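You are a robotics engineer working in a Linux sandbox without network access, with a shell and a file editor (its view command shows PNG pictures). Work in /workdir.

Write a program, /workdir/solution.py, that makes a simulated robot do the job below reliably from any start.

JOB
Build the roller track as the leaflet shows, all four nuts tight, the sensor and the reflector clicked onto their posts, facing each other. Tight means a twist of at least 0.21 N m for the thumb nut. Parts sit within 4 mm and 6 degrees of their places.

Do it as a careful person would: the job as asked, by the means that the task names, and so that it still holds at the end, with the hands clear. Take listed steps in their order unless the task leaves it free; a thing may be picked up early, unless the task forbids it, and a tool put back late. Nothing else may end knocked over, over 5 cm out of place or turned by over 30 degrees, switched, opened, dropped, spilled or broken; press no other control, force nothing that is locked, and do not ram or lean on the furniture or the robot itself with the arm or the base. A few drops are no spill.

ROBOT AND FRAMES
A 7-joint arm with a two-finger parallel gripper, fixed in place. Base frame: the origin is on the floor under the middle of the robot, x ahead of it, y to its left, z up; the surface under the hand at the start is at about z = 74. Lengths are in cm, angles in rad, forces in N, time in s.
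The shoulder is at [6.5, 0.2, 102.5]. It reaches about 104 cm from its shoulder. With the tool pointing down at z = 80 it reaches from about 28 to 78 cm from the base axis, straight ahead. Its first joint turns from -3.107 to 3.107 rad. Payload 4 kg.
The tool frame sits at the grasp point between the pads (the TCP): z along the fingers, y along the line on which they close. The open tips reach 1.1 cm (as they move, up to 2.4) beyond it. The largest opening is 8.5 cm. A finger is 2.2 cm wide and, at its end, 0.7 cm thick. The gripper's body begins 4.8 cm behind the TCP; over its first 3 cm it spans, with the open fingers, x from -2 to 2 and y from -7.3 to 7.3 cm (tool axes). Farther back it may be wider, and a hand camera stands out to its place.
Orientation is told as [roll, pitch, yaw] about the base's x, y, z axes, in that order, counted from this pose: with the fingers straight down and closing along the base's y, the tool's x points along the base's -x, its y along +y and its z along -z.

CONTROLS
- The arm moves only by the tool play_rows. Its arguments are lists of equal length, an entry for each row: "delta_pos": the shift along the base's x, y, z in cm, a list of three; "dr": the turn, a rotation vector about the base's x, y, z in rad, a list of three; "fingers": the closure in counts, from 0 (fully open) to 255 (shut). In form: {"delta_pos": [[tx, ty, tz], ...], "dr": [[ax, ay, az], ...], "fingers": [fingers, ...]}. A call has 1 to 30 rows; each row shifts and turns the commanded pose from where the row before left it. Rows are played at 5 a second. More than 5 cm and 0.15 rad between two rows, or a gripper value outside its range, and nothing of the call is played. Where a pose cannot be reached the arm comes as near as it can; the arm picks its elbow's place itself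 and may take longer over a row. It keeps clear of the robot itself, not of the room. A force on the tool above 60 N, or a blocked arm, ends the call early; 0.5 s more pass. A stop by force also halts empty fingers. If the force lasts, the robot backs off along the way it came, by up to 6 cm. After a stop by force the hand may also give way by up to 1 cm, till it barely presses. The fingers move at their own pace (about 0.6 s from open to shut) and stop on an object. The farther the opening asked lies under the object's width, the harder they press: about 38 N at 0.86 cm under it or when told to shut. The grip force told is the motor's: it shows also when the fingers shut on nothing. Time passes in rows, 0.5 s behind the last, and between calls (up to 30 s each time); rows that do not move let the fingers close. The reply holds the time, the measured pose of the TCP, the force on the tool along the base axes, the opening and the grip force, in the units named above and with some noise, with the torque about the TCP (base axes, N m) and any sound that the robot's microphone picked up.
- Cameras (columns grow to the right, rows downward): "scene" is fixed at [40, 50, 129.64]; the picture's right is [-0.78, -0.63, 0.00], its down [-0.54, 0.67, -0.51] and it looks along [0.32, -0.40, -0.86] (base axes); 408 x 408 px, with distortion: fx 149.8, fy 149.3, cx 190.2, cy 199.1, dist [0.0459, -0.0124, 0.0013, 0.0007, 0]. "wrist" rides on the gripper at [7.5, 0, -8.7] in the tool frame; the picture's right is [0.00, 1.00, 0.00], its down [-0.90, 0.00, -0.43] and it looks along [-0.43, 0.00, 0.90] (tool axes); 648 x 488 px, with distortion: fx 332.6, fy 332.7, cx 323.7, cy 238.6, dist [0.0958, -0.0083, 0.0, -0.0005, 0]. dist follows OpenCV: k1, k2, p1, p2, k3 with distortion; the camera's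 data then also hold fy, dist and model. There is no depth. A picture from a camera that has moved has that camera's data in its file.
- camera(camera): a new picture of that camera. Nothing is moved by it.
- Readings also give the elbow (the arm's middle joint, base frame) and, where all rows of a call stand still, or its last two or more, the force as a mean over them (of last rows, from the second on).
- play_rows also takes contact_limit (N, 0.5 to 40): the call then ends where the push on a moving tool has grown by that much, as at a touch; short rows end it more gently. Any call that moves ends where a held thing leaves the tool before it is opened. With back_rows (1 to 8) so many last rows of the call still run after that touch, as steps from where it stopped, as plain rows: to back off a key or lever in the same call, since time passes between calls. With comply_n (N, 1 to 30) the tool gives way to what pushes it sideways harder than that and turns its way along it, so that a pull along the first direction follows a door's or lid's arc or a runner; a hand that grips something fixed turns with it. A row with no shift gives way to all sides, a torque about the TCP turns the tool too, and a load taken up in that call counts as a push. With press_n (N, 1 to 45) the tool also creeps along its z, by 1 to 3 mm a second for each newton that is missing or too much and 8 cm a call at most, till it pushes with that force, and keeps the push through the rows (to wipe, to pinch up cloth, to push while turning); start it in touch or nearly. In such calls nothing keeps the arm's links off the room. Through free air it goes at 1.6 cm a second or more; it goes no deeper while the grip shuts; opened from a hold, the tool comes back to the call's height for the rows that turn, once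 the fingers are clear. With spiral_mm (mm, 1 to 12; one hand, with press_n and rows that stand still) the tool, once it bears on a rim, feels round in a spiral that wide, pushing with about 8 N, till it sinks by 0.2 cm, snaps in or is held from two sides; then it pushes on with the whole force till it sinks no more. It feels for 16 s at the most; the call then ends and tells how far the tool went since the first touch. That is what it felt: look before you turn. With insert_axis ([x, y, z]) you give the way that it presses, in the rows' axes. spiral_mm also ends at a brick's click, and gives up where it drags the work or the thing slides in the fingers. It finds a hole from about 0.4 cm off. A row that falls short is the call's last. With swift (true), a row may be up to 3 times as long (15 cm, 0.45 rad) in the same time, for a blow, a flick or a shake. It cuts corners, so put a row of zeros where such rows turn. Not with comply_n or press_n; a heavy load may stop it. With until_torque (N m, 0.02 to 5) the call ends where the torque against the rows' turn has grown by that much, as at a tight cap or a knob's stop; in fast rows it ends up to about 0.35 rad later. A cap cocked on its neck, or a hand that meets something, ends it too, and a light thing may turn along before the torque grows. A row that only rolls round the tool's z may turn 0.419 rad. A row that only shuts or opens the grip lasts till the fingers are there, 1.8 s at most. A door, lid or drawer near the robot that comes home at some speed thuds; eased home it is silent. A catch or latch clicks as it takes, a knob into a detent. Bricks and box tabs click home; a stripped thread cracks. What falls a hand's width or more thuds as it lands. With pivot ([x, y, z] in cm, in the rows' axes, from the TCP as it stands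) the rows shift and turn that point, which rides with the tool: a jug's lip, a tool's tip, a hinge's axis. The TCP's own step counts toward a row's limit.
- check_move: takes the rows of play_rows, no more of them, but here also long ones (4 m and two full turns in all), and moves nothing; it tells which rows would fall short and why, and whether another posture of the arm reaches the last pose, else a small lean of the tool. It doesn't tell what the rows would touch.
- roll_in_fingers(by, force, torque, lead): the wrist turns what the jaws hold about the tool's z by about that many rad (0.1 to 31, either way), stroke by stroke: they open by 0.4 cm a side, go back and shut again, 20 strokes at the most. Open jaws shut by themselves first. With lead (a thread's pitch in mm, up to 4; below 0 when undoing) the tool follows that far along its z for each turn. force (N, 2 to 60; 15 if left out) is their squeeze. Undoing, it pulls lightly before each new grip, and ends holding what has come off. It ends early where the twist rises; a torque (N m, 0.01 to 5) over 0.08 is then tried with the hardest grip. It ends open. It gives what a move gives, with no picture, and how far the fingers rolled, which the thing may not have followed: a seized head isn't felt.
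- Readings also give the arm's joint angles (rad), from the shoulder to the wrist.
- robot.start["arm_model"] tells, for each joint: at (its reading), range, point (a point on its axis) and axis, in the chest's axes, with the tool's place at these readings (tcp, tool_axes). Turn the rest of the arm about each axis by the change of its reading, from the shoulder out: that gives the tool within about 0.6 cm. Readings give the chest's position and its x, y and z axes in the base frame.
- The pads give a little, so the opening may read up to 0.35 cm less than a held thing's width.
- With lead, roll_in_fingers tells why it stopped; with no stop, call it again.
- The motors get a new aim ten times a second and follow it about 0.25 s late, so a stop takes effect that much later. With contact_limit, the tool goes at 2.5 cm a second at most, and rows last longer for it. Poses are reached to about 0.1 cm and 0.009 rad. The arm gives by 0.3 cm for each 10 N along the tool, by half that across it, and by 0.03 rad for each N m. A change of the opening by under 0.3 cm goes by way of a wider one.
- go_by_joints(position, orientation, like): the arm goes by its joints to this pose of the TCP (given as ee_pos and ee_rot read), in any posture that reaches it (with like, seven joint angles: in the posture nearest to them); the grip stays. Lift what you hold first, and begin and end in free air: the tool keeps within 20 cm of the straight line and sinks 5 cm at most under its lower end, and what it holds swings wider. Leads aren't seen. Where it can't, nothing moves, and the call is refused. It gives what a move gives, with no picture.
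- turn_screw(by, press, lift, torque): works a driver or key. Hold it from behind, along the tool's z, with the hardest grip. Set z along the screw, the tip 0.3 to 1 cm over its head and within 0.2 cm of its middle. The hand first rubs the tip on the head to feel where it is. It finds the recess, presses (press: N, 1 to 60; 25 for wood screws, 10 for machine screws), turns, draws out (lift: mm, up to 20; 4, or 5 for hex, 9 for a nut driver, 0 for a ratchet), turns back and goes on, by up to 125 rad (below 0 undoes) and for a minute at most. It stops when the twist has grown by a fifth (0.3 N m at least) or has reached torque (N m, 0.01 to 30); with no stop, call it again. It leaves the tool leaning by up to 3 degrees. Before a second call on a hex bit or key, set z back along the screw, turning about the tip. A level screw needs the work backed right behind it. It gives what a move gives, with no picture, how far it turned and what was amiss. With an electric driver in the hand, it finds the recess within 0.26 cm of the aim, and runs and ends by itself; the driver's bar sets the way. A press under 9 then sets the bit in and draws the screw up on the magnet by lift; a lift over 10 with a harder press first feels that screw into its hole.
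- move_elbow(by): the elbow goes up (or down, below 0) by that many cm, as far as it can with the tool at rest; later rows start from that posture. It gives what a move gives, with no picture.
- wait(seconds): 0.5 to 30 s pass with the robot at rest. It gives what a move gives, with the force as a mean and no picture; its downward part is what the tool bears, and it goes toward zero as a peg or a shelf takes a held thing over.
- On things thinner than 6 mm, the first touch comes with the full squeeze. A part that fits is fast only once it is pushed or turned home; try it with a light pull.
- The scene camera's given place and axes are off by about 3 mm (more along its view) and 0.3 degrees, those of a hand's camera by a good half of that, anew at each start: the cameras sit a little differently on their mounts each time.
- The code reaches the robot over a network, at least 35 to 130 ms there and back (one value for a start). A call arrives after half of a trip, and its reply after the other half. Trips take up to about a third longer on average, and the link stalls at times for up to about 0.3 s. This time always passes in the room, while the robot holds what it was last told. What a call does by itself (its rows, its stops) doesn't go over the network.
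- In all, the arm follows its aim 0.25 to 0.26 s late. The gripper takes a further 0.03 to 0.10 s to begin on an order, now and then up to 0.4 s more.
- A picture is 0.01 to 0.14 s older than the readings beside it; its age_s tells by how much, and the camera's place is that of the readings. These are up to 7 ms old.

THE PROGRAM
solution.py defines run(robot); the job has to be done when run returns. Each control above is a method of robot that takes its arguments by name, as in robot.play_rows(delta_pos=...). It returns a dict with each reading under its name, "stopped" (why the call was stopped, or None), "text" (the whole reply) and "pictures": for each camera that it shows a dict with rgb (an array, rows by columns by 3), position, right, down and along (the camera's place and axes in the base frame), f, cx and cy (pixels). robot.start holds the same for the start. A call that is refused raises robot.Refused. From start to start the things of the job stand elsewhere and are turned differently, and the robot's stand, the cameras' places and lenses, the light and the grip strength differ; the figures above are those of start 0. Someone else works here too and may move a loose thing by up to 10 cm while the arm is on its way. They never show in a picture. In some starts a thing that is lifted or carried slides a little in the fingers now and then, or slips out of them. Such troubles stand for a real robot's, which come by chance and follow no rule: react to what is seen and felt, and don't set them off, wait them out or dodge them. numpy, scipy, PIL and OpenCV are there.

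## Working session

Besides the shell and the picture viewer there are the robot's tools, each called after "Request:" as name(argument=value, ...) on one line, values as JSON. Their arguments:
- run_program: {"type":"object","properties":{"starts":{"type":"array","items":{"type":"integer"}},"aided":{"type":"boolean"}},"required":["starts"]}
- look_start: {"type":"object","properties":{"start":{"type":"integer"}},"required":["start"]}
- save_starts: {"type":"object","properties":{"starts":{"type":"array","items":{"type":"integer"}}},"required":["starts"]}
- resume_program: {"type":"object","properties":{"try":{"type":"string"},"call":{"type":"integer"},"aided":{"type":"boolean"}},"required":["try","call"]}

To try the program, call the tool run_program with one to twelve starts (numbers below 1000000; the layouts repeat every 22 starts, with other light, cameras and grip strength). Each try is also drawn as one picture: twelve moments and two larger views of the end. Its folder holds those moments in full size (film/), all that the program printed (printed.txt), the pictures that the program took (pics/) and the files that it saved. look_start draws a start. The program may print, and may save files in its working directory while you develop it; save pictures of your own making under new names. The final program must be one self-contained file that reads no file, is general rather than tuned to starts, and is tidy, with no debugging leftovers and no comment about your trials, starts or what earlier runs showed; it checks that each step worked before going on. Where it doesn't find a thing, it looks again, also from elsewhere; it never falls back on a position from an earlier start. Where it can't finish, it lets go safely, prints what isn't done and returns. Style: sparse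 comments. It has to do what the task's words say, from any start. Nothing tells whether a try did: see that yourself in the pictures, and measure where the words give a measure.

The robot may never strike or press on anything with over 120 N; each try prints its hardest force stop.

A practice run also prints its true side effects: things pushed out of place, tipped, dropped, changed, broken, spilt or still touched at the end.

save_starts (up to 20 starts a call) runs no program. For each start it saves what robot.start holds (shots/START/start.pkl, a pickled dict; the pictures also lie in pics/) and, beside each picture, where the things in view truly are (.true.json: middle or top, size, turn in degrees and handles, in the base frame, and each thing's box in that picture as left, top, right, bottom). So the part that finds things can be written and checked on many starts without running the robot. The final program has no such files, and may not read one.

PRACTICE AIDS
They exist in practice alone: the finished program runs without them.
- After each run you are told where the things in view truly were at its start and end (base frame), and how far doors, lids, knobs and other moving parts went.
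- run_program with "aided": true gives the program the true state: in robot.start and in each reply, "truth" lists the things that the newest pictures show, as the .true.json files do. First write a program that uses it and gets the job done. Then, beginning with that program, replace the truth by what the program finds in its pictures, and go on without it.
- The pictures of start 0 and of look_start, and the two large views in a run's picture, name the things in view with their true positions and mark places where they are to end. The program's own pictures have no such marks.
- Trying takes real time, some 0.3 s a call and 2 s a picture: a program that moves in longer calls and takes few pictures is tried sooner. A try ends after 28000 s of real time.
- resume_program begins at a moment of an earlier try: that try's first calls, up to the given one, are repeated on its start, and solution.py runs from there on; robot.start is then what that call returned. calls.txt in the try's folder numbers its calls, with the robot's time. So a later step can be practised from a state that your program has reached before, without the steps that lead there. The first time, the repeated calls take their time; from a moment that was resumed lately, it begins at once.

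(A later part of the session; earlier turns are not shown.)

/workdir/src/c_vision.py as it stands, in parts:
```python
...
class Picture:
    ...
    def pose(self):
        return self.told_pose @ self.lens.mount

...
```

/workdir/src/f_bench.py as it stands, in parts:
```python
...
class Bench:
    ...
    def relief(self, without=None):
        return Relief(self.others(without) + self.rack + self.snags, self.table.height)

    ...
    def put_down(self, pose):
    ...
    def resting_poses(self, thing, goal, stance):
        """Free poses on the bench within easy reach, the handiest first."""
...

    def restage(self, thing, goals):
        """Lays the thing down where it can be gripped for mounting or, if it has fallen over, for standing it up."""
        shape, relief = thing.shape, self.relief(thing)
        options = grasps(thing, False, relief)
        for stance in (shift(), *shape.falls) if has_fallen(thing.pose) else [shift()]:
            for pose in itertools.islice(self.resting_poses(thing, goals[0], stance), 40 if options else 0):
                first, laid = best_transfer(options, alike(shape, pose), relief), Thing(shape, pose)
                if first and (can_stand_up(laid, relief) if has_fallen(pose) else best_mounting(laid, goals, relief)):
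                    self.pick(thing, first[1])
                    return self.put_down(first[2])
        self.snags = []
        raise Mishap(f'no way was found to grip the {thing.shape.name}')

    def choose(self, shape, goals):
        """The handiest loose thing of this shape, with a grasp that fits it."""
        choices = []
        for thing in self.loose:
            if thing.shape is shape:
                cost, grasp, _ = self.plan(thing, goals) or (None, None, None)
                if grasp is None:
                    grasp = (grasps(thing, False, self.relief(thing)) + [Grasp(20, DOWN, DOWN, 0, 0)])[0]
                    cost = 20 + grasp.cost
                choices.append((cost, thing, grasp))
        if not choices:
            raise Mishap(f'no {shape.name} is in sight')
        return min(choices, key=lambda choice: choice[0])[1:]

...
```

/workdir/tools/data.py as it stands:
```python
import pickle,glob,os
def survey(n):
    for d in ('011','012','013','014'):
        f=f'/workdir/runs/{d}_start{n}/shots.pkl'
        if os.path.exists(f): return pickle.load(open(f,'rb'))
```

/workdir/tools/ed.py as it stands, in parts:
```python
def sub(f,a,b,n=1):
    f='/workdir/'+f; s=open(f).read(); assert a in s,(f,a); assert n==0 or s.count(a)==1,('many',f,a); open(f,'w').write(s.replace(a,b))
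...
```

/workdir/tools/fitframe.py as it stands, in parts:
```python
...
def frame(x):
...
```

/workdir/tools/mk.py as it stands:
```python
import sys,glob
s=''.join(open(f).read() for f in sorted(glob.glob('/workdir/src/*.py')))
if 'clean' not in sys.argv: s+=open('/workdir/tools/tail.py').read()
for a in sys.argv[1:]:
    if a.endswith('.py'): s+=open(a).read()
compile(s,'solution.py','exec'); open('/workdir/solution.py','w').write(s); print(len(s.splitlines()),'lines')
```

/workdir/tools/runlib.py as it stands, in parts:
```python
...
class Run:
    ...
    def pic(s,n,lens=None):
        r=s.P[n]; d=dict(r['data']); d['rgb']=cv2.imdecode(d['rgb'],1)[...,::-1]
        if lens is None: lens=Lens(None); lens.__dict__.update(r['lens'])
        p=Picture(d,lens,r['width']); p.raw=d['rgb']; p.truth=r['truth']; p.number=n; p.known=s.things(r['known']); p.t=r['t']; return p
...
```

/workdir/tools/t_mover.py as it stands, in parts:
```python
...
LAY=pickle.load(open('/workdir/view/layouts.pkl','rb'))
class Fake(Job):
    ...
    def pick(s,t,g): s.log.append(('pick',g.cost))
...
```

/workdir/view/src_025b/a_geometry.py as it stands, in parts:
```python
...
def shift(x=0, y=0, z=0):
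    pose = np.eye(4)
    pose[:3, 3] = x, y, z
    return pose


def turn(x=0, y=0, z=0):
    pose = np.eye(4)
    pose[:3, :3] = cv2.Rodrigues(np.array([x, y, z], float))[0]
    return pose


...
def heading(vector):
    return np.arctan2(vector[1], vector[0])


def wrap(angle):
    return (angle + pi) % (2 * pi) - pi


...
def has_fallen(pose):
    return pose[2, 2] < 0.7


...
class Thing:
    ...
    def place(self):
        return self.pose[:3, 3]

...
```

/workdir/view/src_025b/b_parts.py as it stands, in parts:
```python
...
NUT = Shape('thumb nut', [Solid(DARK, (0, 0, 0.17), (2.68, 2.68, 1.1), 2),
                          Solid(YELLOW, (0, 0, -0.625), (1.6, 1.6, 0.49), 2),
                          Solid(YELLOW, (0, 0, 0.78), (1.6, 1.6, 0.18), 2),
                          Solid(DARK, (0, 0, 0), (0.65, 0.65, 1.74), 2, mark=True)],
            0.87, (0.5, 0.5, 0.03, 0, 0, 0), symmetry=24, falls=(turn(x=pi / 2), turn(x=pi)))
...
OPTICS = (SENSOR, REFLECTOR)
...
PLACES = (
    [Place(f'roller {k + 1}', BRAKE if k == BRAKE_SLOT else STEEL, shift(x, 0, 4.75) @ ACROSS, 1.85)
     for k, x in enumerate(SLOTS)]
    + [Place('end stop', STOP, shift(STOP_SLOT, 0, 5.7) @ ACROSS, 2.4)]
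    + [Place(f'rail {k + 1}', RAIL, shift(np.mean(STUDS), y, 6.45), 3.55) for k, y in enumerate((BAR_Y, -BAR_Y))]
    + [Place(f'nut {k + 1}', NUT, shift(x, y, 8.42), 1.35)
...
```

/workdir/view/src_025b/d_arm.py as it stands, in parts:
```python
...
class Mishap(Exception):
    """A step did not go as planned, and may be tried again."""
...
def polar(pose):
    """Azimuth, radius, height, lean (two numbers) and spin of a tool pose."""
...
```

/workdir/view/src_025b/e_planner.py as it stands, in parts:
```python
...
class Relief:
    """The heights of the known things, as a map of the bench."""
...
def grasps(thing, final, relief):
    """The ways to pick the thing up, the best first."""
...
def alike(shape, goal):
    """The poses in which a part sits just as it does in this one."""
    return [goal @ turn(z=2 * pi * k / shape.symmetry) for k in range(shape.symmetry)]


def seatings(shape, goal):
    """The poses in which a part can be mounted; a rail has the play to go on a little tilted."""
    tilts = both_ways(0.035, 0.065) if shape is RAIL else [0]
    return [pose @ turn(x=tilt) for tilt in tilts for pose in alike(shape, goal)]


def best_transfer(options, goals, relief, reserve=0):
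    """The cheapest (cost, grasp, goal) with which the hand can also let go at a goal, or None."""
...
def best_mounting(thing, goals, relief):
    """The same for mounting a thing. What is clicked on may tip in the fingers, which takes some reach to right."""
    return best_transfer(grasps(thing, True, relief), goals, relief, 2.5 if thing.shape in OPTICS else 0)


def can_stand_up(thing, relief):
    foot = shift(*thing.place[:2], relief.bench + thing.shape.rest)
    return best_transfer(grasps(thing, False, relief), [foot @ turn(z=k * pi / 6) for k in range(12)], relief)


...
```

```bash
cd /workdir; cat tools/runlib.py | head -50; grep -v '^ *[0-9.]* *\.[0-9]' runs/025_start12/log.txt | grep -v ' pic [0-9]*$' | tail -40 | cut -c1-200
```

```text
from lib import *
SHN={s.name:s for s in (STEEL,BRAKE,STOP,RAIL,NUT,SENSOR,REFLECTOR,FRAME,STAND,LEAFLET,SNAG,RACK)}
def stream(f):
    out=[]
    with open(f,'rb') as h:
        while True:
            try: out.append(pickle.load(h))
            except Exception: return out
class Run:
    def __init__(s,name):
        s.dir=glob.glob(f'/workdir/runs/{name}')[0]; s.P=stream(s.dir+'/pics.pkl'); s.F=stream(s.dir+'/fits.pkl')
    def pic(s,n,lens=None):
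        r=s.P[n]; d=dict(r['data']); d['rgb']=cv2.imdecode(d['rgb'],1)[...,::-1]
        if lens is None: lens=Lens(None); lens.__dict__.update(r['lens'])
        p=Picture(d,lens,r['width']); p.raw=d['rgb']; p.truth=r['truth']; p.number=n; p.known=s.things(r['known']); p.t=r['t']; return p
    def pics(s,ns):
        lens=Lens(None); lens.__dict__.update(s.P[ns[-1]]['lens']); return [s.pic(n,lens) for n in ns]
    def things(s,l): return [Thing(SHN[a],b) for a,b in l]
def label(im,t):
    im=np.ascontiguousarray(im); cv2.putText(im,str(t),(4,16),0,.5,(0,0,0),3); cv2.putText(im,str(t),(4,16),0,.5,(0,255,255),1); return im
def sheet(ims,cols,name='view/v.png'):
    h=max(i.shape[0] for i in ims); w=max(i.shape[1] for i in ims); rows=-(-len(ims)//cols); o=np.zeros((rows*h,cols*w,3),np.uint8)
    for k,i in enumerate(ims): o[k//cols*h:k//cols*h+i.shape[0],k%cols*w:k%cols*w+i.shape[1]]=i
    cv2.imwrite('/workdir/'+name,o)
if __name__=='__main__':
    # runlib.py RUN "[pic numbers]" [scale] [cols] : pictures with the last fit made on each
    R=Run(sys.argv[1]); ims=[]; s=float(sys.argv[3]) if len(sys.argv)>3 else 1
    for n in eval(sys.argv[2]):
        p=R.pic(n); F=[f for f in R.F if n in f['pics']]
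        T=[Thing(SHN[f['shape']],f['found']) for f in F] if 'raw' not in sys.argv else []
        if 'known' in sys.argv: T=[t for t in p.known if t.shape is not STAND]
        ims.append(label(draw(p,T,s),f"{n} t{p.t:.0f} "+' '.join(f['who'] for f in F)))
    sheet(ims,int(sys.argv[4]) if len(sys.argv)>4 and sys.argv[4].isdigit() else 2)
          leaflet stand q1.00 [80.53, 1.57, 74.9] yaw -87 
          roller rack q1.00 [49.34, -36.01, 74.0] yaw 81 
          guide rail q0.86 [65.56, 30.32, 75.11] yaw 8 err [-0.04, 0.02, 0.01] yaw 8.0 tilt 0
          guide rail q0.83 [40.51, 37.24, 75.08] yaw 98 err [0.01, 0.04, -0.02] yaw -82.0 tilt 0
          end stop q0.84 [32.45, 8.28, 76.73] yaw 89 err [0.05, -0.02, 0.03] yaw -1.0 tilt 0
          steel roller q0.76 [35.72, -33.97, 76.41] yaw 82 err [0.02, 0.03, 0.01] yaw -98.0 tilt 0
          steel roller q0.74 [62.93, -38.05, 76.41] yaw 81 err [-0.07, -0.05, 0.01] yaw -98.0 tilt 0
          steel roller q0.72 [57.49, -37.25, 76.43] yaw 81 err [-0.01, -0.05, 0.03] yaw -98.0 tilt 0
          steel roller q0.70 [41.16, -34.78, 76.4] yaw 82 err [-0.04, 0.02, -0.0] yaw -98.0 tilt 0
          steel roller q0.63 [72.95, -33.26, 75.24] yaw 100 err [-0.05, -0.06, 0.04] yaw -80.0 tilt 0
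          brake roller q0.73 [46.65, -35.57, 76.41] yaw 82 err [0.05, 0.03, 0.01] yaw -98.0 tilt 0
          light sensor q0.72 [48.73, 37.25, 76.1] yaw -85 err [-0.05, -0.01, -0.0] yaw -84.0 tilt 0
          reflector q0.66 [61.75, 36.96, 76.1] yaw -16 err [-0.05, -0.04, 0.0] yaw -16.0 tilt 0
          thumb nut q0.71 [63.92, 20.32, 74.87] yaw 0 err [0.02, 0.02, -0.03] yaw 53.0 tilt 0
          thumb nut q0.69 [58.51, 47.99, 74.87] yaw 0 err [0.01, -0.01, -0.03] yaw -74.0 tilt 0
          thumb nut q0.60 [49.84, 45.65, 74.87] yaw 0 err [-0.06, 0.05, -0.03] yaw 80.0 tilt 0
          thumb nut q0.54 [32.28, 21.25, 74.87] yaw 0 err [-0.02, 0.05, -0.03] yaw -15.0 tilt 0
```

```bash
cd /workdir; ls runs/025_start17; cat runs/025_start17/printed.txt | cut -c1-200 | head -40; grep -E 'DROP|put_down|!!|====' runs/025_start17/log.txt | cut -c1-200 | tail -50
```

```text
calls.txt
film
film.png
fits.pkl
log.txt
pics
pics.pkl
printed.txt
solution.py
nut 1: the thumb nut slipped out of the fingers
nut 2: the thumb nut slipped out of the fingers
nut 3: the thumb nut slipped out of the fingers
nut 4: the thumb nut slipped out of the fingers
reflector: the reflector slipped out of the fingers
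sensor: the light sensor slipped out of the fingers
sensor: no light sensor is in sight
sensor: the fingers missed the light sensor
sensor: the fingers missed the light sensor
sensor: the fingers missed the light sensor
sensor: the fingers missed the light sensor
sensor: the fingers missed the light sensor
sensor: the light sensor is not where it was
Not done: sensor
  130.0 > verify ======== roller 1
  165.4 > verify ======== roller 2
  203.6 > verify ======== roller 3
  242.9 > verify ======== roller 4
  279.8 > verify ======== roller 5
  314.1 > verify ======== roller 6
  359.5 > verify ======== end stop
  412.3 > verify ======== rail 1
  463.1 > verify ======== rail 2
  479.9 DROP nut 1 T 0.8 from [33.9, 48.7, 74.9] hand [34.0, 48.7, 79.8] [('thumb nut', [54.2, 59.8, 74.9], -135.0, 0, 'F', [-44.5, 6.7, 0.9]), ('thumb nut', [46.4, 60.0, 74.9], 70.0, 0, 'F', [-45.6, 
  479.9 !! pick the thumb nut slipped out of the fingers
  555.1 > verify ======== nut 1
  593.7 DROP nut 2 T 0.6 from [46.4, 60.0, 74.9] hand [46.3, 60.0, 79.9] [('thumb nut', [60.5, 27.2, 83.1], 7.0, 0, 'F', [-11.4, 9.1, 9.1])]
  593.7 !! pick the thumb nut slipped out of the fingers
  656.5 > verify ======== nut 2
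  695.0 DROP nut 3 T 2.8 from [65.0, 49.2, 74.9] hand [55.7, 45.7, 79.5] [('thumb nut', [56.5, 46.0, 74.9], 152.0, 0, 'F', [-30.5, 7.4, 0.9])]
  695.0 !! travel the thumb nut slipped out of the fingers
  794.2 > verify ======== nut 3
  831.9 DROP nut 4 T 0.8 from [54.2, 59.8, 74.9] hand [53.9, 59.5, 79.9] [('thumb nut', [62.8, 7.3, 83.1], 23.0, 0, 'F', [8.6, 9.0, 9.1])]
  831.9 !! pick the thumb nut slipped out of the fingers
  881.5 > put_down [48.0, 52.0, 74.87]
  951.4 > verify ======== nut 4
  977.7 DROP reflector T 2.4 from [68.7, 41.6, 76.1] hand [65.7, 37.5, 89.2] [('reflector', [48.8, 38.6, 74.9], -138.0, 90, 'F', [-24.1, -1.2, 0.9])]
  977.7 !! travel the reflector slipped out of the fingers
 1075.4 > put_down [48.0, 38.0, 74.86]
 1122.9 > put_down [48.0, 38.0, 76.07]
 1176.4 > verify ======== reflector
 1195.5 DROP sensor T 3.8 from [31.3, 36.4, 76.1] hand [60.9, 18.4, 87.8] [('light sensor', [56.0, 16.7, 80.1], -83.0, 90, 'F', [-1.5, 3.4, 6.1])]
 1195.5 !! travel the light sensor slipped out of the fingers
 1234.4 !! mount no light sensor is in sight
 1368.4 !! pick the fingers missed the light sensor
 1426.7 !! pick the fingers missed the light sensor
 1486.0 !! pick the fingers missed the light sensor
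 1569.5 !! pick the fingers missed the light sensor
 1633.3 !! pick the fingers missed the light sensor
 1675.8 !! pick the light sensor is not where it was
```

```bash
cd /workdir; grep -nE 'DROP|put_down|!!|inspect thumb' runs/025_start12/log.txt | cut -c1-220 | tail -22; grep -E '  pic ' runs/025_start12/log.txt | tail -1
```

```text
533:  839.0 > put_down [54.0, 32.0, 74.87]
543:  863.0 > inspect thumb nut q0.61 [53.87, 32.02, 74.87] yaw -156 err [-0.03, 0.02, -0.03] yaw 42.0 tilt 0
577:  915.0 > inspect thumb nut q0.60 [67.8, 19.99, 74.85] yaw -135 err [0.0, -0.01, -0.05] yaw 106.0 tilt 180
578:  915.0 !! mount no way was found to grip the thumb nut
589:  953.5 > inspect thumb nut q0.59 [67.8, 19.98, 74.86] yaw -133 err [-0.0, -0.02, -0.04] yaw 106.0 tilt 180
590:  953.5 !! mount no way was found to grip the thumb nut
612: 1018.6 > inspect thumb nut q0.59 [67.78, 19.98, 74.84] yaw 47 err [-0.02, -0.02, -0.06] yaw 106.0 tilt 180
613: 1018.6 !! mount no way was found to grip the thumb nut
624: 1058.3 > inspect thumb nut q0.58 [67.79, 19.98, 74.86] yaw 47 err [-0.01, -0.02, -0.04] yaw 106.0 tilt 180
625: 1058.3 !! mount no way was found to grip the thumb nut
636: 1097.7 > inspect thumb nut q0.58 [67.81, 19.97, 74.87] yaw -177 err [0.01, -0.03, -0.03] yaw 106.0 tilt 180
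637: 1097.7 !! mount no way was found to grip the thumb nut
659: 1164.4 > inspect thumb nut q0.59 [67.8, 19.98, 74.85] yaw 48 err [-0.0, -0.02, -0.05] yaw 106.0 tilt 180
660: 1164.4 !! mount no way was found to grip the thumb nut
671: 1205.3 > inspect thumb nut q0.58 [67.8, 19.98, 74.85] yaw -177 err [-0.0, -0.02, -0.05] yaw 106.0 tilt 180
672: 1205.3 !! mount no way was found to grip the thumb nut
683: 1244.5 > inspect thumb nut q0.54 [67.8, 19.98, 74.85] yaw 3 err [0.0, -0.02, -0.05] yaw 106.0 tilt 180
684: 1244.5 !! mount no way was found to grip the thumb nut
699: 1281.6 DROP reflector T 3.0 from [61.7, 37.0, 76.1] hand [64.9, 26.3, 87.6] [('reflector', [64.7, 27.3, 76.1], 21.0, 0, 'F', [26.6, -16.2, 2.1])]
700: 1281.6 !! travel the reflector slipped out of the fingers
764: 1406.7 DROP sensor T 3.6 from [48.8, 37.2, 76.1] hand [50.4, 25.8, 89.3] [('light sensor', [50.7, 26.2, 76.1], -115.0, 0, 'F', [27.7, -2.2, 2.1])]
765: 1406.7 !! travel the light sensor slipped out of the fingers
 1508.2   pic 179
```

```bash
cd /workdir/tools; sed -n 570,578p ../runs/025_start12/log.txt | cut -c1-150; cat lib.py | head -20; cat t_fall.py
```

```text
  900.0   pic 110
  905.2    .408 play_rows [5.08, 1.74, 0.02, 21]  [71.35, 18.03, 88.01] F [0.1, 0.0, -0.2] Mz 0.03 w 8.54 j3/7 0.248 -0.674  
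  905.2   pic 111
  910.3    .410 play_rows [-1.8, 5.54, -0.01, 21]  [69.3, 23.56, 88.18] F [0.0, -0.1, 1.1] Mz 0.0 w 8.54 j3/7 0.07 0.775  
  910.3   pic 112
  915.0    .412 play_rows [-4.98, -1.56, -0.18, 19]  [64.59, 21.96, 87.73] F [1.2, -0.8, 0.2] Mz 0.01 w 8.54 j3/7 -0.251 2.142  
  915.0   pic 113
  915.0 > inspect thumb nut q0.60 [67.8, 19.99, 74.85] yaw -135 err [0.0, -0.01, -0.05] yaw 106.0 tilt 180
  915.0 !! mount no way was found to grip the thumb nut
import sys,glob,types,os
sys.path.insert(0,'/workdir/tools')
from data import *; from mont import mont
exec(compile(''.join(open(f).read() for f in sorted(glob.glob('/workdir/src/*.py'))),'/workdir/view/all.py','exec'))
open('/workdir/view/all.py','w').write(''.join(open(f).read() for f in sorted(glob.glob('/workdir/src/*.py'))))
import time,json,pickle
def toolof(st):
    T=shift(*st['ee_pos']); T[:3,:3]=Rotation.from_euler('xyz',st['ee_rot']).as_matrix()@np.diag([-1.,1,-1]); return T
def pic(s,lens):
    if lens.on_tool is None: lens.on_tool=inv(toolof(s['state']))@camera_pose(s['pictures']['wrist'])
    p=Picture(s['pictures']['wrist'],lens,s['state']['grip_width']); p.raw=s['pictures']['wrist']['rgb']; p.tag=s.get('tag'); p.truth=s.get('truth'); return p
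SH_={s.name:s for s in (STEEL,BRAKE,STOP,RAIL,NUT,SENSOR,REFLECTOR)}; SH_['track frame']=FRAME
def tthing(t):
    n=t['name']; T=shift(*t['centre'])@turn(z=np.radians(t['yaw']))
    if n=='track frame': T[2,3]=74
    if n=='end stop': T=T@turn(z=pi/2)
    if n=='light sensor': T=T@shift(y=-.33)
    return Thing(SH_[n],T)
def draw(p,things,s=1,crop=None,mask=False):
    im=cv2.resize(np.uint8(getattr(p,'raw',p.rgb))[...,::-1],None,fx=s,fy=s,interpolation=cv2.INTER_CUBIC); U=[]
# planner test: small parts in fallen poses at random free spots
from t_mover import *
rng=np.random.default_rng(int(sys.argv[2])); tot={}
for n in eval(sys.argv[1]):
    if n not in LAY: continue
    J=Fake(LAY[n]); J.built=list(PLACES[:9]); J.loose=[t for t in J.loose if t.shape in SMALL_PARTS]
    for place in (PLACES[9],PLACES[13],PLACES[14]):
        goals=seatings(place.shape,J.frame.pose@place.pose)
        t=next((t for t in J.loose if t.shape is place.shape),None)
        if t is None: continue
        for k,fall in enumerate(place.shape.falls):
            R=J.relief(t)
            for _ in range(200):
                c=t.place+rng.uniform(0,.8)*(J.frame.place-t.place)+rng.normal(0,3,3); c[2]=74
                u=Thing(t.shape,shift(*c)@turn(z=rng.uniform(0,2*pi))@t.shape.resting(fall))
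                if R.clearance(apply(u.pose,u.shape.corners)*(1,1,0)+74*Z,.6)>0 and norm(apply(inv(J.frame.pose),c)/(17,11,1),np.inf)>1: break
            J.replace(t,u); steps=[]; t0=time.time()
            for _ in range(4):
                if J.plan(u,goals): break
                J.log=[]
                try: J.restage(u,goals)
                except Mishap:
                    steps.append('NONE'); G=grasps(u,False,J.relief(u)); print(n,u.shape.name,k,len(steps),'at',apply(inv(J.frame.pose),u.place).round(0),'top dir %.0f'%np.degrees(wrap(heading(u.pose[:,2])-polar(u.pose)[0])),'r%.0f'%polar(u.pose)[1],len(G),sorted({round(float(np.arccos(-g.pick[2,2])),1) for g in G})); break
                v=Thing(u.shape,J.log[-1][1]); J.replace(u,v); u=v; steps.append('%.0f'%J.log[0][1])
            J.replace(u,t); key=(place.shape.name,k); tot.setdefault(key,[]).append('/'.join(steps)+('(r%.0f d%.0f)'%(polar(shift(*c))[1],-R.clearance(c[None],3)) if 'NONE' in steps else '')+('[%.0fs]'%(time.time()-t0) if time.time()-t0>15 else ''))
for k,v in tot.items(): print(k,*v)
```

```bash
cd /workdir/tools; cat t_mover.py | head -40; cat > /tmp/t12.py <<'E'
import sys; sys.path.insert(0,'/workdir/tools')
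from runlib import *
R=Run('025_start12'); p=R.pic(113); K=p.known
for t in K: print(t.shape.name, t.place.round(1), t.pose[2,:3].round(1))
nut=min([t for t in K if t.shape is NUT],key=lambda t:norm(t.place-(67.8,20,74.9)))
u=Thing(NUT,shift(67.8,20,74.86)@turn(x=pi))
rel=Relief([t for t in K if t is not nut],74.)
G=grasps(u,False,rel); print(len(G), sorted({round(float(np.arccos(-g.pick[2,2])),1) for g in G}))
for g in G[:12]: print(round(g.cost,1), polar(u.pose@g.pick).round(2), g.pick[:3,3].round(2))
E
OMP_NUM_THREADS=1 python /tmp/t12.py
```

```text
# t_mover.py LAYOUTS N : moves the part about to be fetched to random free spots, and asks the planner
from runlib import *
LAY=pickle.load(open('/workdir/view/layouts.pkl','rb'))
class Fake(Job):
    def __init__(s,d):
        T=[Thing(SHN[a],b) for a,b in d['things']]
        s.frame=[t for t in T if t.shape is FRAME][0]; s.stand=[t for t in T if t.shape is STAND]; s.rack=[t for t in T if t.shape is RACK]
        s.loose=[t for t in T if t.shape not in(FRAME,STAND,RACK)]; s.built=[]; s.snags=[]; s.held=None
        s.table=Tabletop(74.); s.table.sides=d['sides']; s.table.bare=d['bare']; s.log=[]
    def pick(s,t,g): s.log.append(('pick',g.cost))
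    def put_down(s,p): s.log.append(('put',p))
def footprint(t,grow=0):
    P=[]
    for so in t.shape.bulk:
        h=so.half+grow; P.append(so.centre*(1,1,0)+filled(h*[(1,1,0),(1,-1,0),(-1,-1,0),(-1,1,0)],30))
    return apply(t.pose,np.vstack(P))
def moved(J,t,rng,gap):
    R=J.relief(t)
    for _ in range(200):
        r=rng.uniform(3,10); a=rng.uniform(0,2*pi); rest=-t.shape.corners[:,2].min()
        p=shift(t.place[0]+r*np.cos(a),t.place[1]+r*np.sin(a),74+rest)@turn(z=heading(t.pose[:,0])+rng.uniform(-.5,.5))
        u=Thing(t.shape,p); f=footprint(u); f[:,2]=74
        F=J.frame; loc=apply(inv(F.pose),f)
        if R.clearance(f,gap)>0 and J.table.depth(f).min()>0 and not ((abs(loc[:,0])<16.4)&(abs(loc[:,1])<10)).any(): return u
if __name__=='__main__':
  rng=np.random.default_rng(int(sys.argv[3]) if len(sys.argv)>3 else 0); tot={}; bad=[]
  for n in eval(sys.argv[1]):
    if n not in LAY: continue
    J=Fake(LAY[n]); o=''
    for place in PLACES:
        goals=seatings(place.shape,J.frame.pose@place.pose)
        try: t,_=J.choose(place.shape,goals)
        except Mishap: J.built.append(place); continue
        for k in range(int(sys.argv[2])):
            u=moved(J,t,rng,.4)
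            if u is None: continue
            J.replace(t,u); J.log=[]
            if J.plan(u,goals): res='direct'
            else:
                try: J.restage(u,goals); res='restage'
frame [52.7 -1.5 74. ] [0. 0. 1.]
leaflet stand [80.5  1.6 74.9] [-0.  0.  1.]
steel roller [ 54.8 -15.2  78.8] [0. 0. 1.]
steel roller [ 54.  -10.3  78.8] [0. 0. 1.]
steel roller [53.3 -5.4 78.8] [0. 0. 1.]
steel roller [52.5 -0.4 78.8] [0. 0. 1.]
brake roller [51.7  4.5 78.8] [0. 0. 1.]
steel roller [51.   9.5 78.8] [0. 0. 1.]
end stop [50.5 12.7 79.7] [0. 0. 1.]
guide rail [44.  -4.2 80.4] [0. 0. 1.]
guide rail [61.8 -1.5 80.4] [0. 0. 1.]
thumb nut [ 45.5 -14.1  82.4] [0. 0. 1.]
thumb nut [42.5  5.6 82.4] [0. 0. 1.]
thumb nut [ 63.3 -11.4  82.4] [0. 0. 1.]
light sensor [48.7 37.3 76.1] [0. 0. 1.]
reflector [61.8 37.  76.1] [0. 0. 1.]
thumb nut [67.8 20.  74.9] [ 0.  0. -1.]
30 [2.5, 2.6, 2.7, 2.8, 2.9, 3.0, 3.1]
14.5 [ 0.32 63.93 76.94 -0.14 -0.42 -0.32] [-1.08 -0.   -2.08]
14.6 [ 0.32 64.23 76.8  -0.11 -0.32 -0.32] [-0.76 -0.   -1.94]
14.7 [ 0.32 64.15 77.04 -0.11 -0.32 -0.32] [-0.85 -0.   -2.18]
14.8 [ 0.32 64.03 76.72 -0.14 -0.42 -0.32] [-0.97 -0.   -1.86]
15.4 [ 0.32 64.23 76.8  -0.11 -0.32  2.82] [-0.76  0.   -1.94]
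15.4 [ 3.200e-01  6.444e+01  7.687e+01 -7.000e-02 -2.300e-01 -3.200e-01] [-0.54 -0.   -2.01]
15.5 [ 0.32 64.05 76.94 -0.24 -0.37  2.56] [-1.04 -0.28 -2.08]
15.5 [ 0.32 64.15 77.04 -0.11 -0.32  2.82] [-0.85  0.   -2.18]
15.7 [ 0.32 63.87 76.82 -0.3  -0.45  2.56] [-1.26 -0.34 -1.96]
15.7 [ 0.32 63.87 76.82 -0.3  -0.45 -0.59] [-1.26 -0.34 -1.96]
15.8 [ 3.200e-01  6.450e+01  7.662e+01 -7.000e-02 -2.300e-01 -3.200e-01] [-0.48 -0.   -1.76]
15.8 [ 0.32 64.14 76.72 -0.24 -0.37  2.56] [-0.94 -0.25 -1.86]
```

```bash
cd /workdir/tools; cat > /tmp/t12.py <<'E'
import sys; sys.path.insert(0,'/workdir/tools')
from t_mover import *
print(sorted(LAY))
R=Run('025_start12'); p=R.pic(113); K=p.known
J=Fake(LAY[12]); J.built=list(PLACES[:12])
u=Thing(NUT,shift(67.8,20,74.86)@turn(x=pi))
J.loose=[t for t in K if t.shape in OPTICS]+[u]
goals=seatings(NUT,J.frame.pose@PLACES[12].pose)
rel=J.relief(u); G=grasps(u,False,rel)
for pose in itertools.islice(J.resting_poses(u,goals[0],NUT.falls[0]),70):
    f=best_transfer(G,alike(NUT,pose),rel); c=can_stand_up(Thing(NUT,pose),rel)
    print(pose[:2,3], 'r%.0f'%polar(pose)[1],'top dir %.0f'%np.degrees(wrap(heading(pose[:,2])-polar(pose)[0])), f and round(f[0],1), c and round(c[0],1),end=' | ')
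E
OMP_NUM_THREADS=1 python /tmp/t12.py
```

```text
[0, 1, 2, 3, 4, 5, 6, 7, 8, 9, 10, 11, 12, 13, 14, 15, 16, 17, 19, 21]
[64. 20.] r61 top dir -0 None None | [66. 26.] r65 top dir -0 None None | [60. 24.] r59 top dir -0 None None | [64. 20.] r61 top dir -60 16.6 None | [64. 20.] r61 top dir 60 None 9.0 | [62. 30.] r64 top dir -0 None None | [66. 26.] r65 top dir -60 20.5 None | [64. 26.] r64 top dir 60 None None | [54. 20.] r52 top dir -0 None 8.8 | [56. 28.] r57 top dir -0 None None | [60. 24.] r59 top dir -60 16.7 None | [58. 22.] r56 top dir 60 None 7.1 | [64. 20.] r61 top dir 120 None 5.3 | [64. 20.] r61 top dir -120 None None | [62. 30.] r64 top dir -60 None None | [50. 24.] r50 top dir -0 None 8.1 | [56. 34.] r60 top dir -0 None None | [66. 26.] r65 top dir 120 None 6.6 | [58. 28.] r59 top dir 60 None 8.4 | [64. 26.] r64 top dir -120 None 10.7 | [54. 20.] r52 top dir -60 None None | [50. 30.] r53 top dir -0 None None | [56. 28.] r57 top dir -60 None 11.7 | [60. 24.] r59 top dir 120 None 6.3 | [46. 20.] r45 top dir -0 None 7.2 | [52. 20.] r50 top dir 60 None 5.5 | [58. 22.] r56 top dir -120 None None | [64. 20.] r61 top dir 180 None None | [52. 26.] r53 top dir 60 None 7.0 | [62. 30.] r64 top dir 120 None 12.3 | [50. 24.] r50 top dir -60 None 9.0 | [44. 26.] r46 top dir -0 None 7.1 | [56. 42.] r65 top dir -0 None None | [66. 26.] r65 top dir 180 None None | [58. 28.] r59 top dir -120 None 9.7 | [54. 20.] r52 top dir 120 None 6.5 | [44. 32.] r50 top dir -0 None 7.9 | [50. 30.] r53 top dir -60 None 6.2 | [56. 28.] r57 top dir 120 None 10.8 | [60. 24.] r59 top dir 180 None 12.7 | [40. 20.] r39 top dir -0 None 7.1 | [46. 20.] r45 top dir -60 None None | [46. 20.] r45 top dir 60 None 5.6 | [52. 20.] r50 top dir -120 16.5 None | [48. 30.] r52 top dir 60 None 9.5 | [52.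 26.] r53 top dir -120 None None | [38. 26.] r41 top dir -0 None 9.1 | [52. 46.] r65 top dir -0 None None | [62. 30.] r64 top dir 180 None 12.4 | [50. 24.] r50 top dir 120 None 6.8 | [44. 26.] r46 top dir 60 None 7.2 | [44. 26.] r46 top dir -60 None 6.6 | [56. 42.] r65 top dir -60 None 10.1 | [56. 42.] r65 top dir 60 None 8.4 | [40. 36.] r50 top dir -0 None 8.6 | [46. 44.] r59 top dir -0 None None | [54. 20.] r52 top dir 180 None None | [50. 30.] r53 top dir 120 22.6 None | [56. 28.] r57 top dir 180 None None | [36. 32.] r44 top dir -0 None 8.7 | [40. 20.] r39 top dir 60 None 7.1 | [40. 20.] r39 top dir -60 None None | [46. 20.] r45 top dir 120 None 6.9 | [46. 20.] r45 top dir -120 16.7 None | [42. 32.] r48 top dir 60 None 6.1 | [42. 32.] r48 top dir -60 None 8.6 | [48. 30.] r52 top dir -120 None 6.5 | [40. 42.] r54 top dir -0 None 9.1 | [48. 50.] r65 top dir -0 None None | [50. 44.] r62 top dir 60 None 8.1 | 
```

```bash
cd /workdir/tools; python - <<'E'
from ed import *
s=open('/workdir/src/f_bench.py').read()
a=s.index('    def restage(self'); b=s.index('    def choose(self')
new='''    def staging(self, thing, goals):
        """A transfer after which the thing can be gripped for mounting or stood up, or is at least nearer to upright."""
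        shape, relief = thing.shape, self.relief(thing)
        options, makeshift = grasps(thing, False, relief), None
        for stance in (shift(), *shape.falls) if has_fallen(thing.pose) else [shift()]:
            for pose in itertools.islice(self.resting_poses(thing, goals[0], stance), 40 if options else 0):
                move, laid = best_transfer(options, alike(shape, pose), relief), Thing(shape, pose)
                if move and (can_stand_up(laid, relief) if has_fallen(pose) else best_mounting(laid, goals, relief)):
                    return move
                if pose[2, 2] > thing.pose[2, 2] + 0.5:
                    makeshift = makeshift or move
        return makeshift

    def restage(self, thing, goals):
        move = self.staging(thing, goals)
        if not move:
            self.snags = []
            raise Mishap(f'no way was found to grip the {thing.shape.name}')
        self.pick(thing, move[1])
        self.put_down(move[2])

'''
open('/workdir/src/f_bench.py','w').write(s[:a]+new+s[b:])
E
sed -i 's/for _ in range(4):/for _ in range(5):/' t_fall.py
(OMP_NUM_THREADS=1 timeout 500 python t_fall.py "range(0,5)" 3 > /tmp/f1.txt 2>&1 &) ; OMP_NUM_THREADS=1 timeout 500 python t_fall.py "range(10,15)" 4; sleep 20; cat /tmp/f1.txt; cat ../src/*.py | awk 'length>120'
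```

```text
11 light sensor 0 1 at [-31. -13.   1.] top dir 141 r51 0 []
14 light sensor 3 1 at [-18.  -5.   2.] top dir 20 r57 12 [2.7, 2.8]
('thumb nut', 0) 8 6/8 9 6 7
('thumb nut', 1) 14/6 14/5 14/8 14/9 14/6
('reflector', 0) 8 8 8 8 8
('reflector', 1) 4 3 5/4 11 8
('reflector', 2) 10 5 12 10 5/4
('reflector', 3) 14/16 13/4 13/7 21/4 13/4
('reflector', 4) 8 13 9/11 8/10 8/9
('light sensor', 0) 13/7 NONE(r51 d2) 8 10/7 9
('light sensor', 1) 6/5 5 5 5 13
('light sensor', 2) 5 9 6/8 13 7/5
('light sensor', 3) 18/5 13/6 18/8 13/8 NONE(r57 d-0)
('light sensor', 4) 5 3 2 4 7
('light sensor', 5) 14 13/2 13/8 16/7 9/3
('light sensor', 6) 14 14 14 14 13/14
1 light sensor 5 1 at [-43.   7.   2.] top dir 31 r83 0 []
1 light sensor 6 1 at [-43.   9.   2.] top dir -113 r83 0 []
4 light sensor 6 1 at [46. -3.  2.] top dir -115 r76 0 []
('thumb nut', 0) 5 7/11 5 10/8 5
('thumb nut', 1) 14/5 14/5 14/5 14/9 14/9
('reflector', 0) 9 19/8 9/13 8 8/8
('reflector', 1) 3 2 5 10 3
('reflector', 2) 3 12 3 3 3
('reflector', 3) 13/9 13/8 13/4 13/5 13/8
('reflector', 4) 15/8 10 15/8 8/14 8
('light sensor', 0) 11 7 8 11 9/12
('light sensor', 1) 6 17 5 5 7/5
('light sensor', 2) 5 4 5 8/6 6
('light sensor', 3) 13/4 14/10 13/4 13/8 13/5
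('light sensor', 4) 2 1 3 3 6/4
('light sensor', 5) 14 NONE(r83 d-0) 14 14 14
('light sensor', 6) 14 NONE(r83 d-0) 10/3 15/1 NONE(r76 d-0)
        """A transfer after which the thing can be gripped for mounting or stood up, or is at least nearer to upright."""
```

```bash
cd /workdir/tools; python - <<'E'
from ed import *
sub('src/f_bench.py','"""A transfer after which the thing can be gripped for mounting or stood up, or is at least nearer to upright."""','"""A transfer after which the thing can be gripped for mounting or stood up, or at least lies more upright."""')
E
cd ..; cat src/*.py | awk 'length>120'; python tools/mk.py; cat tools/summ.py tools/t_end.py
```

```text
1612 lines
import sys,re,glob,os
for d in sorted(sum((glob.glob('/workdir/runs/'+a) for a in sys.argv[1:] if a[0]!='-'),[])):
    L=open(d+'/log.txt').read().splitlines(); print('##',os.path.basename(d)); cur=[]
    for l in L:
        m=re.match(r'\s*([\d.]+)\s+fit (\S+) (.*?) pic .*? q ([\d.]+) (\[.*?\]) moved (\[.*?\]) (\[.*?\])(?: err (\[.*?\]))?',l)
        if m:
            t,who,sh,q,p,mv,rot,err=m.groups(); mv=max(map(abs,eval(mv)))
            cur.append({'pick':'p','gauge':'g','align':'a','check_frame':'f','<genexpr>':'f','seen_at':'s','measure_frame':'F'}.get(who,who)+q[1:]+('(m%.1f)'%mv if mv>.3 else ''))
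        elif '> inspect' in l: cur.append('i'+re.search(r' q([\d.]+)',l)[1][1:])
        elif '> pick' in l: cur.append('c'+re.search(r'cost ([\d.]+)',l)[1])
        elif 'spiral_mm' in l:
            w=re.search(r"first touch': (\[.*?\])",l); cur.append('SP'+(w[1].replace(' ','') if w else '')+('' if 'it sank' in l else '?')+('snap' if 'snap' in l else ''))
        elif 'roll_in_f' in l: cur.append('R%.0f'%float(re.search(r"rolled': ([-\d.]+)",l)[1])+('T' if 'twist' in l else '')+('!'+l[l.find('j3/7')+20:][:70] if re.search('nothing|crack',l) else ''))
        elif '> bears_twist' in l: cur.append('TIGHT' if 'True' in l else 'ut?')
        elif 'TOUCH' in l and cur and re.match(r'a\.|t$',cur[-1]): cur.append('t')
        elif re.search('> (lay_in|click_on|start_nut)',l): cur.append(' '.join(l.split()[3:]).replace('gap ','').replace('None','').replace('True','ok').replace('snap','').strip())
        elif '> put_down' in l: cur.append('PUT')
        elif '> survey' in l: cur.append('SURVEY')
        elif '!!' in l or 'REFUSED' in l or 'Error' in l: cur.append('\n    '+l.strip()[:110]+'\n     ')
        elif '========' in l:
            s=' '.join(cur)
            if '-q' not in sys.argv or re.search(r'!|False|Error|t t|i\.00|F\.|(R\d+T? ){6}',s): print('%5s %-9s'%(l.split()[0].split('.')[0],l.split('======== ')[1]),s)
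            cur=[]
        if 'heard' in l and 'snap' not in l: cur.append('HEARD '+re.search(r"heard': '(.*?)'",l)[1])
    if cur: print('  rest',' '.join(cur))
# worst offsets from the places, from the truth of the last pictures (aided runs)
from runlib import *
for d in sorted(sum((glob.glob('/workdir/runs/'+a) for a in sys.argv[1].split(',')),[])):
    P=stream(d+'/pics.pkl'); T={}
    A=[t for r in P[-4:] for t in r['truth']]; F=tthing([t for t in A if t['name']=='track frame'][-1]); o=[]
    Ff=[f for f in stream(d+'/fits.pkl') if f['shape']=='frame'][-1]['found']; F.pose[:3,:3]=Ff[:3,:3]
    for pl in PLACES:
        home=F.pose@pl.pose; C=[tthing(t) for t in A if t['name']==pl.shape.name]
        t=min(C,key=lambda t:norm(t.place-home[:3,3])); e=apply(inv(F.pose),t.place)-pl.pose[:3,3]
        a=np.degrees(wrap((heading(t.pose[:,0])-heading(home[:,0]))*pl.shape.symmetry)/pl.shape.symmetry)*(pl.shape is not NUT)
        o.append((norm(e),abs(a),pl.name,e.round(2)))
    w=sorted(o,key=lambda x:-x[0])[:3]; print(os.path.basename(d),' '.join('%s %.2f %s'%(x[2],x[0],x[3]) for x in w),'| max turn %.1f'%max(x[1] for x in o))
```

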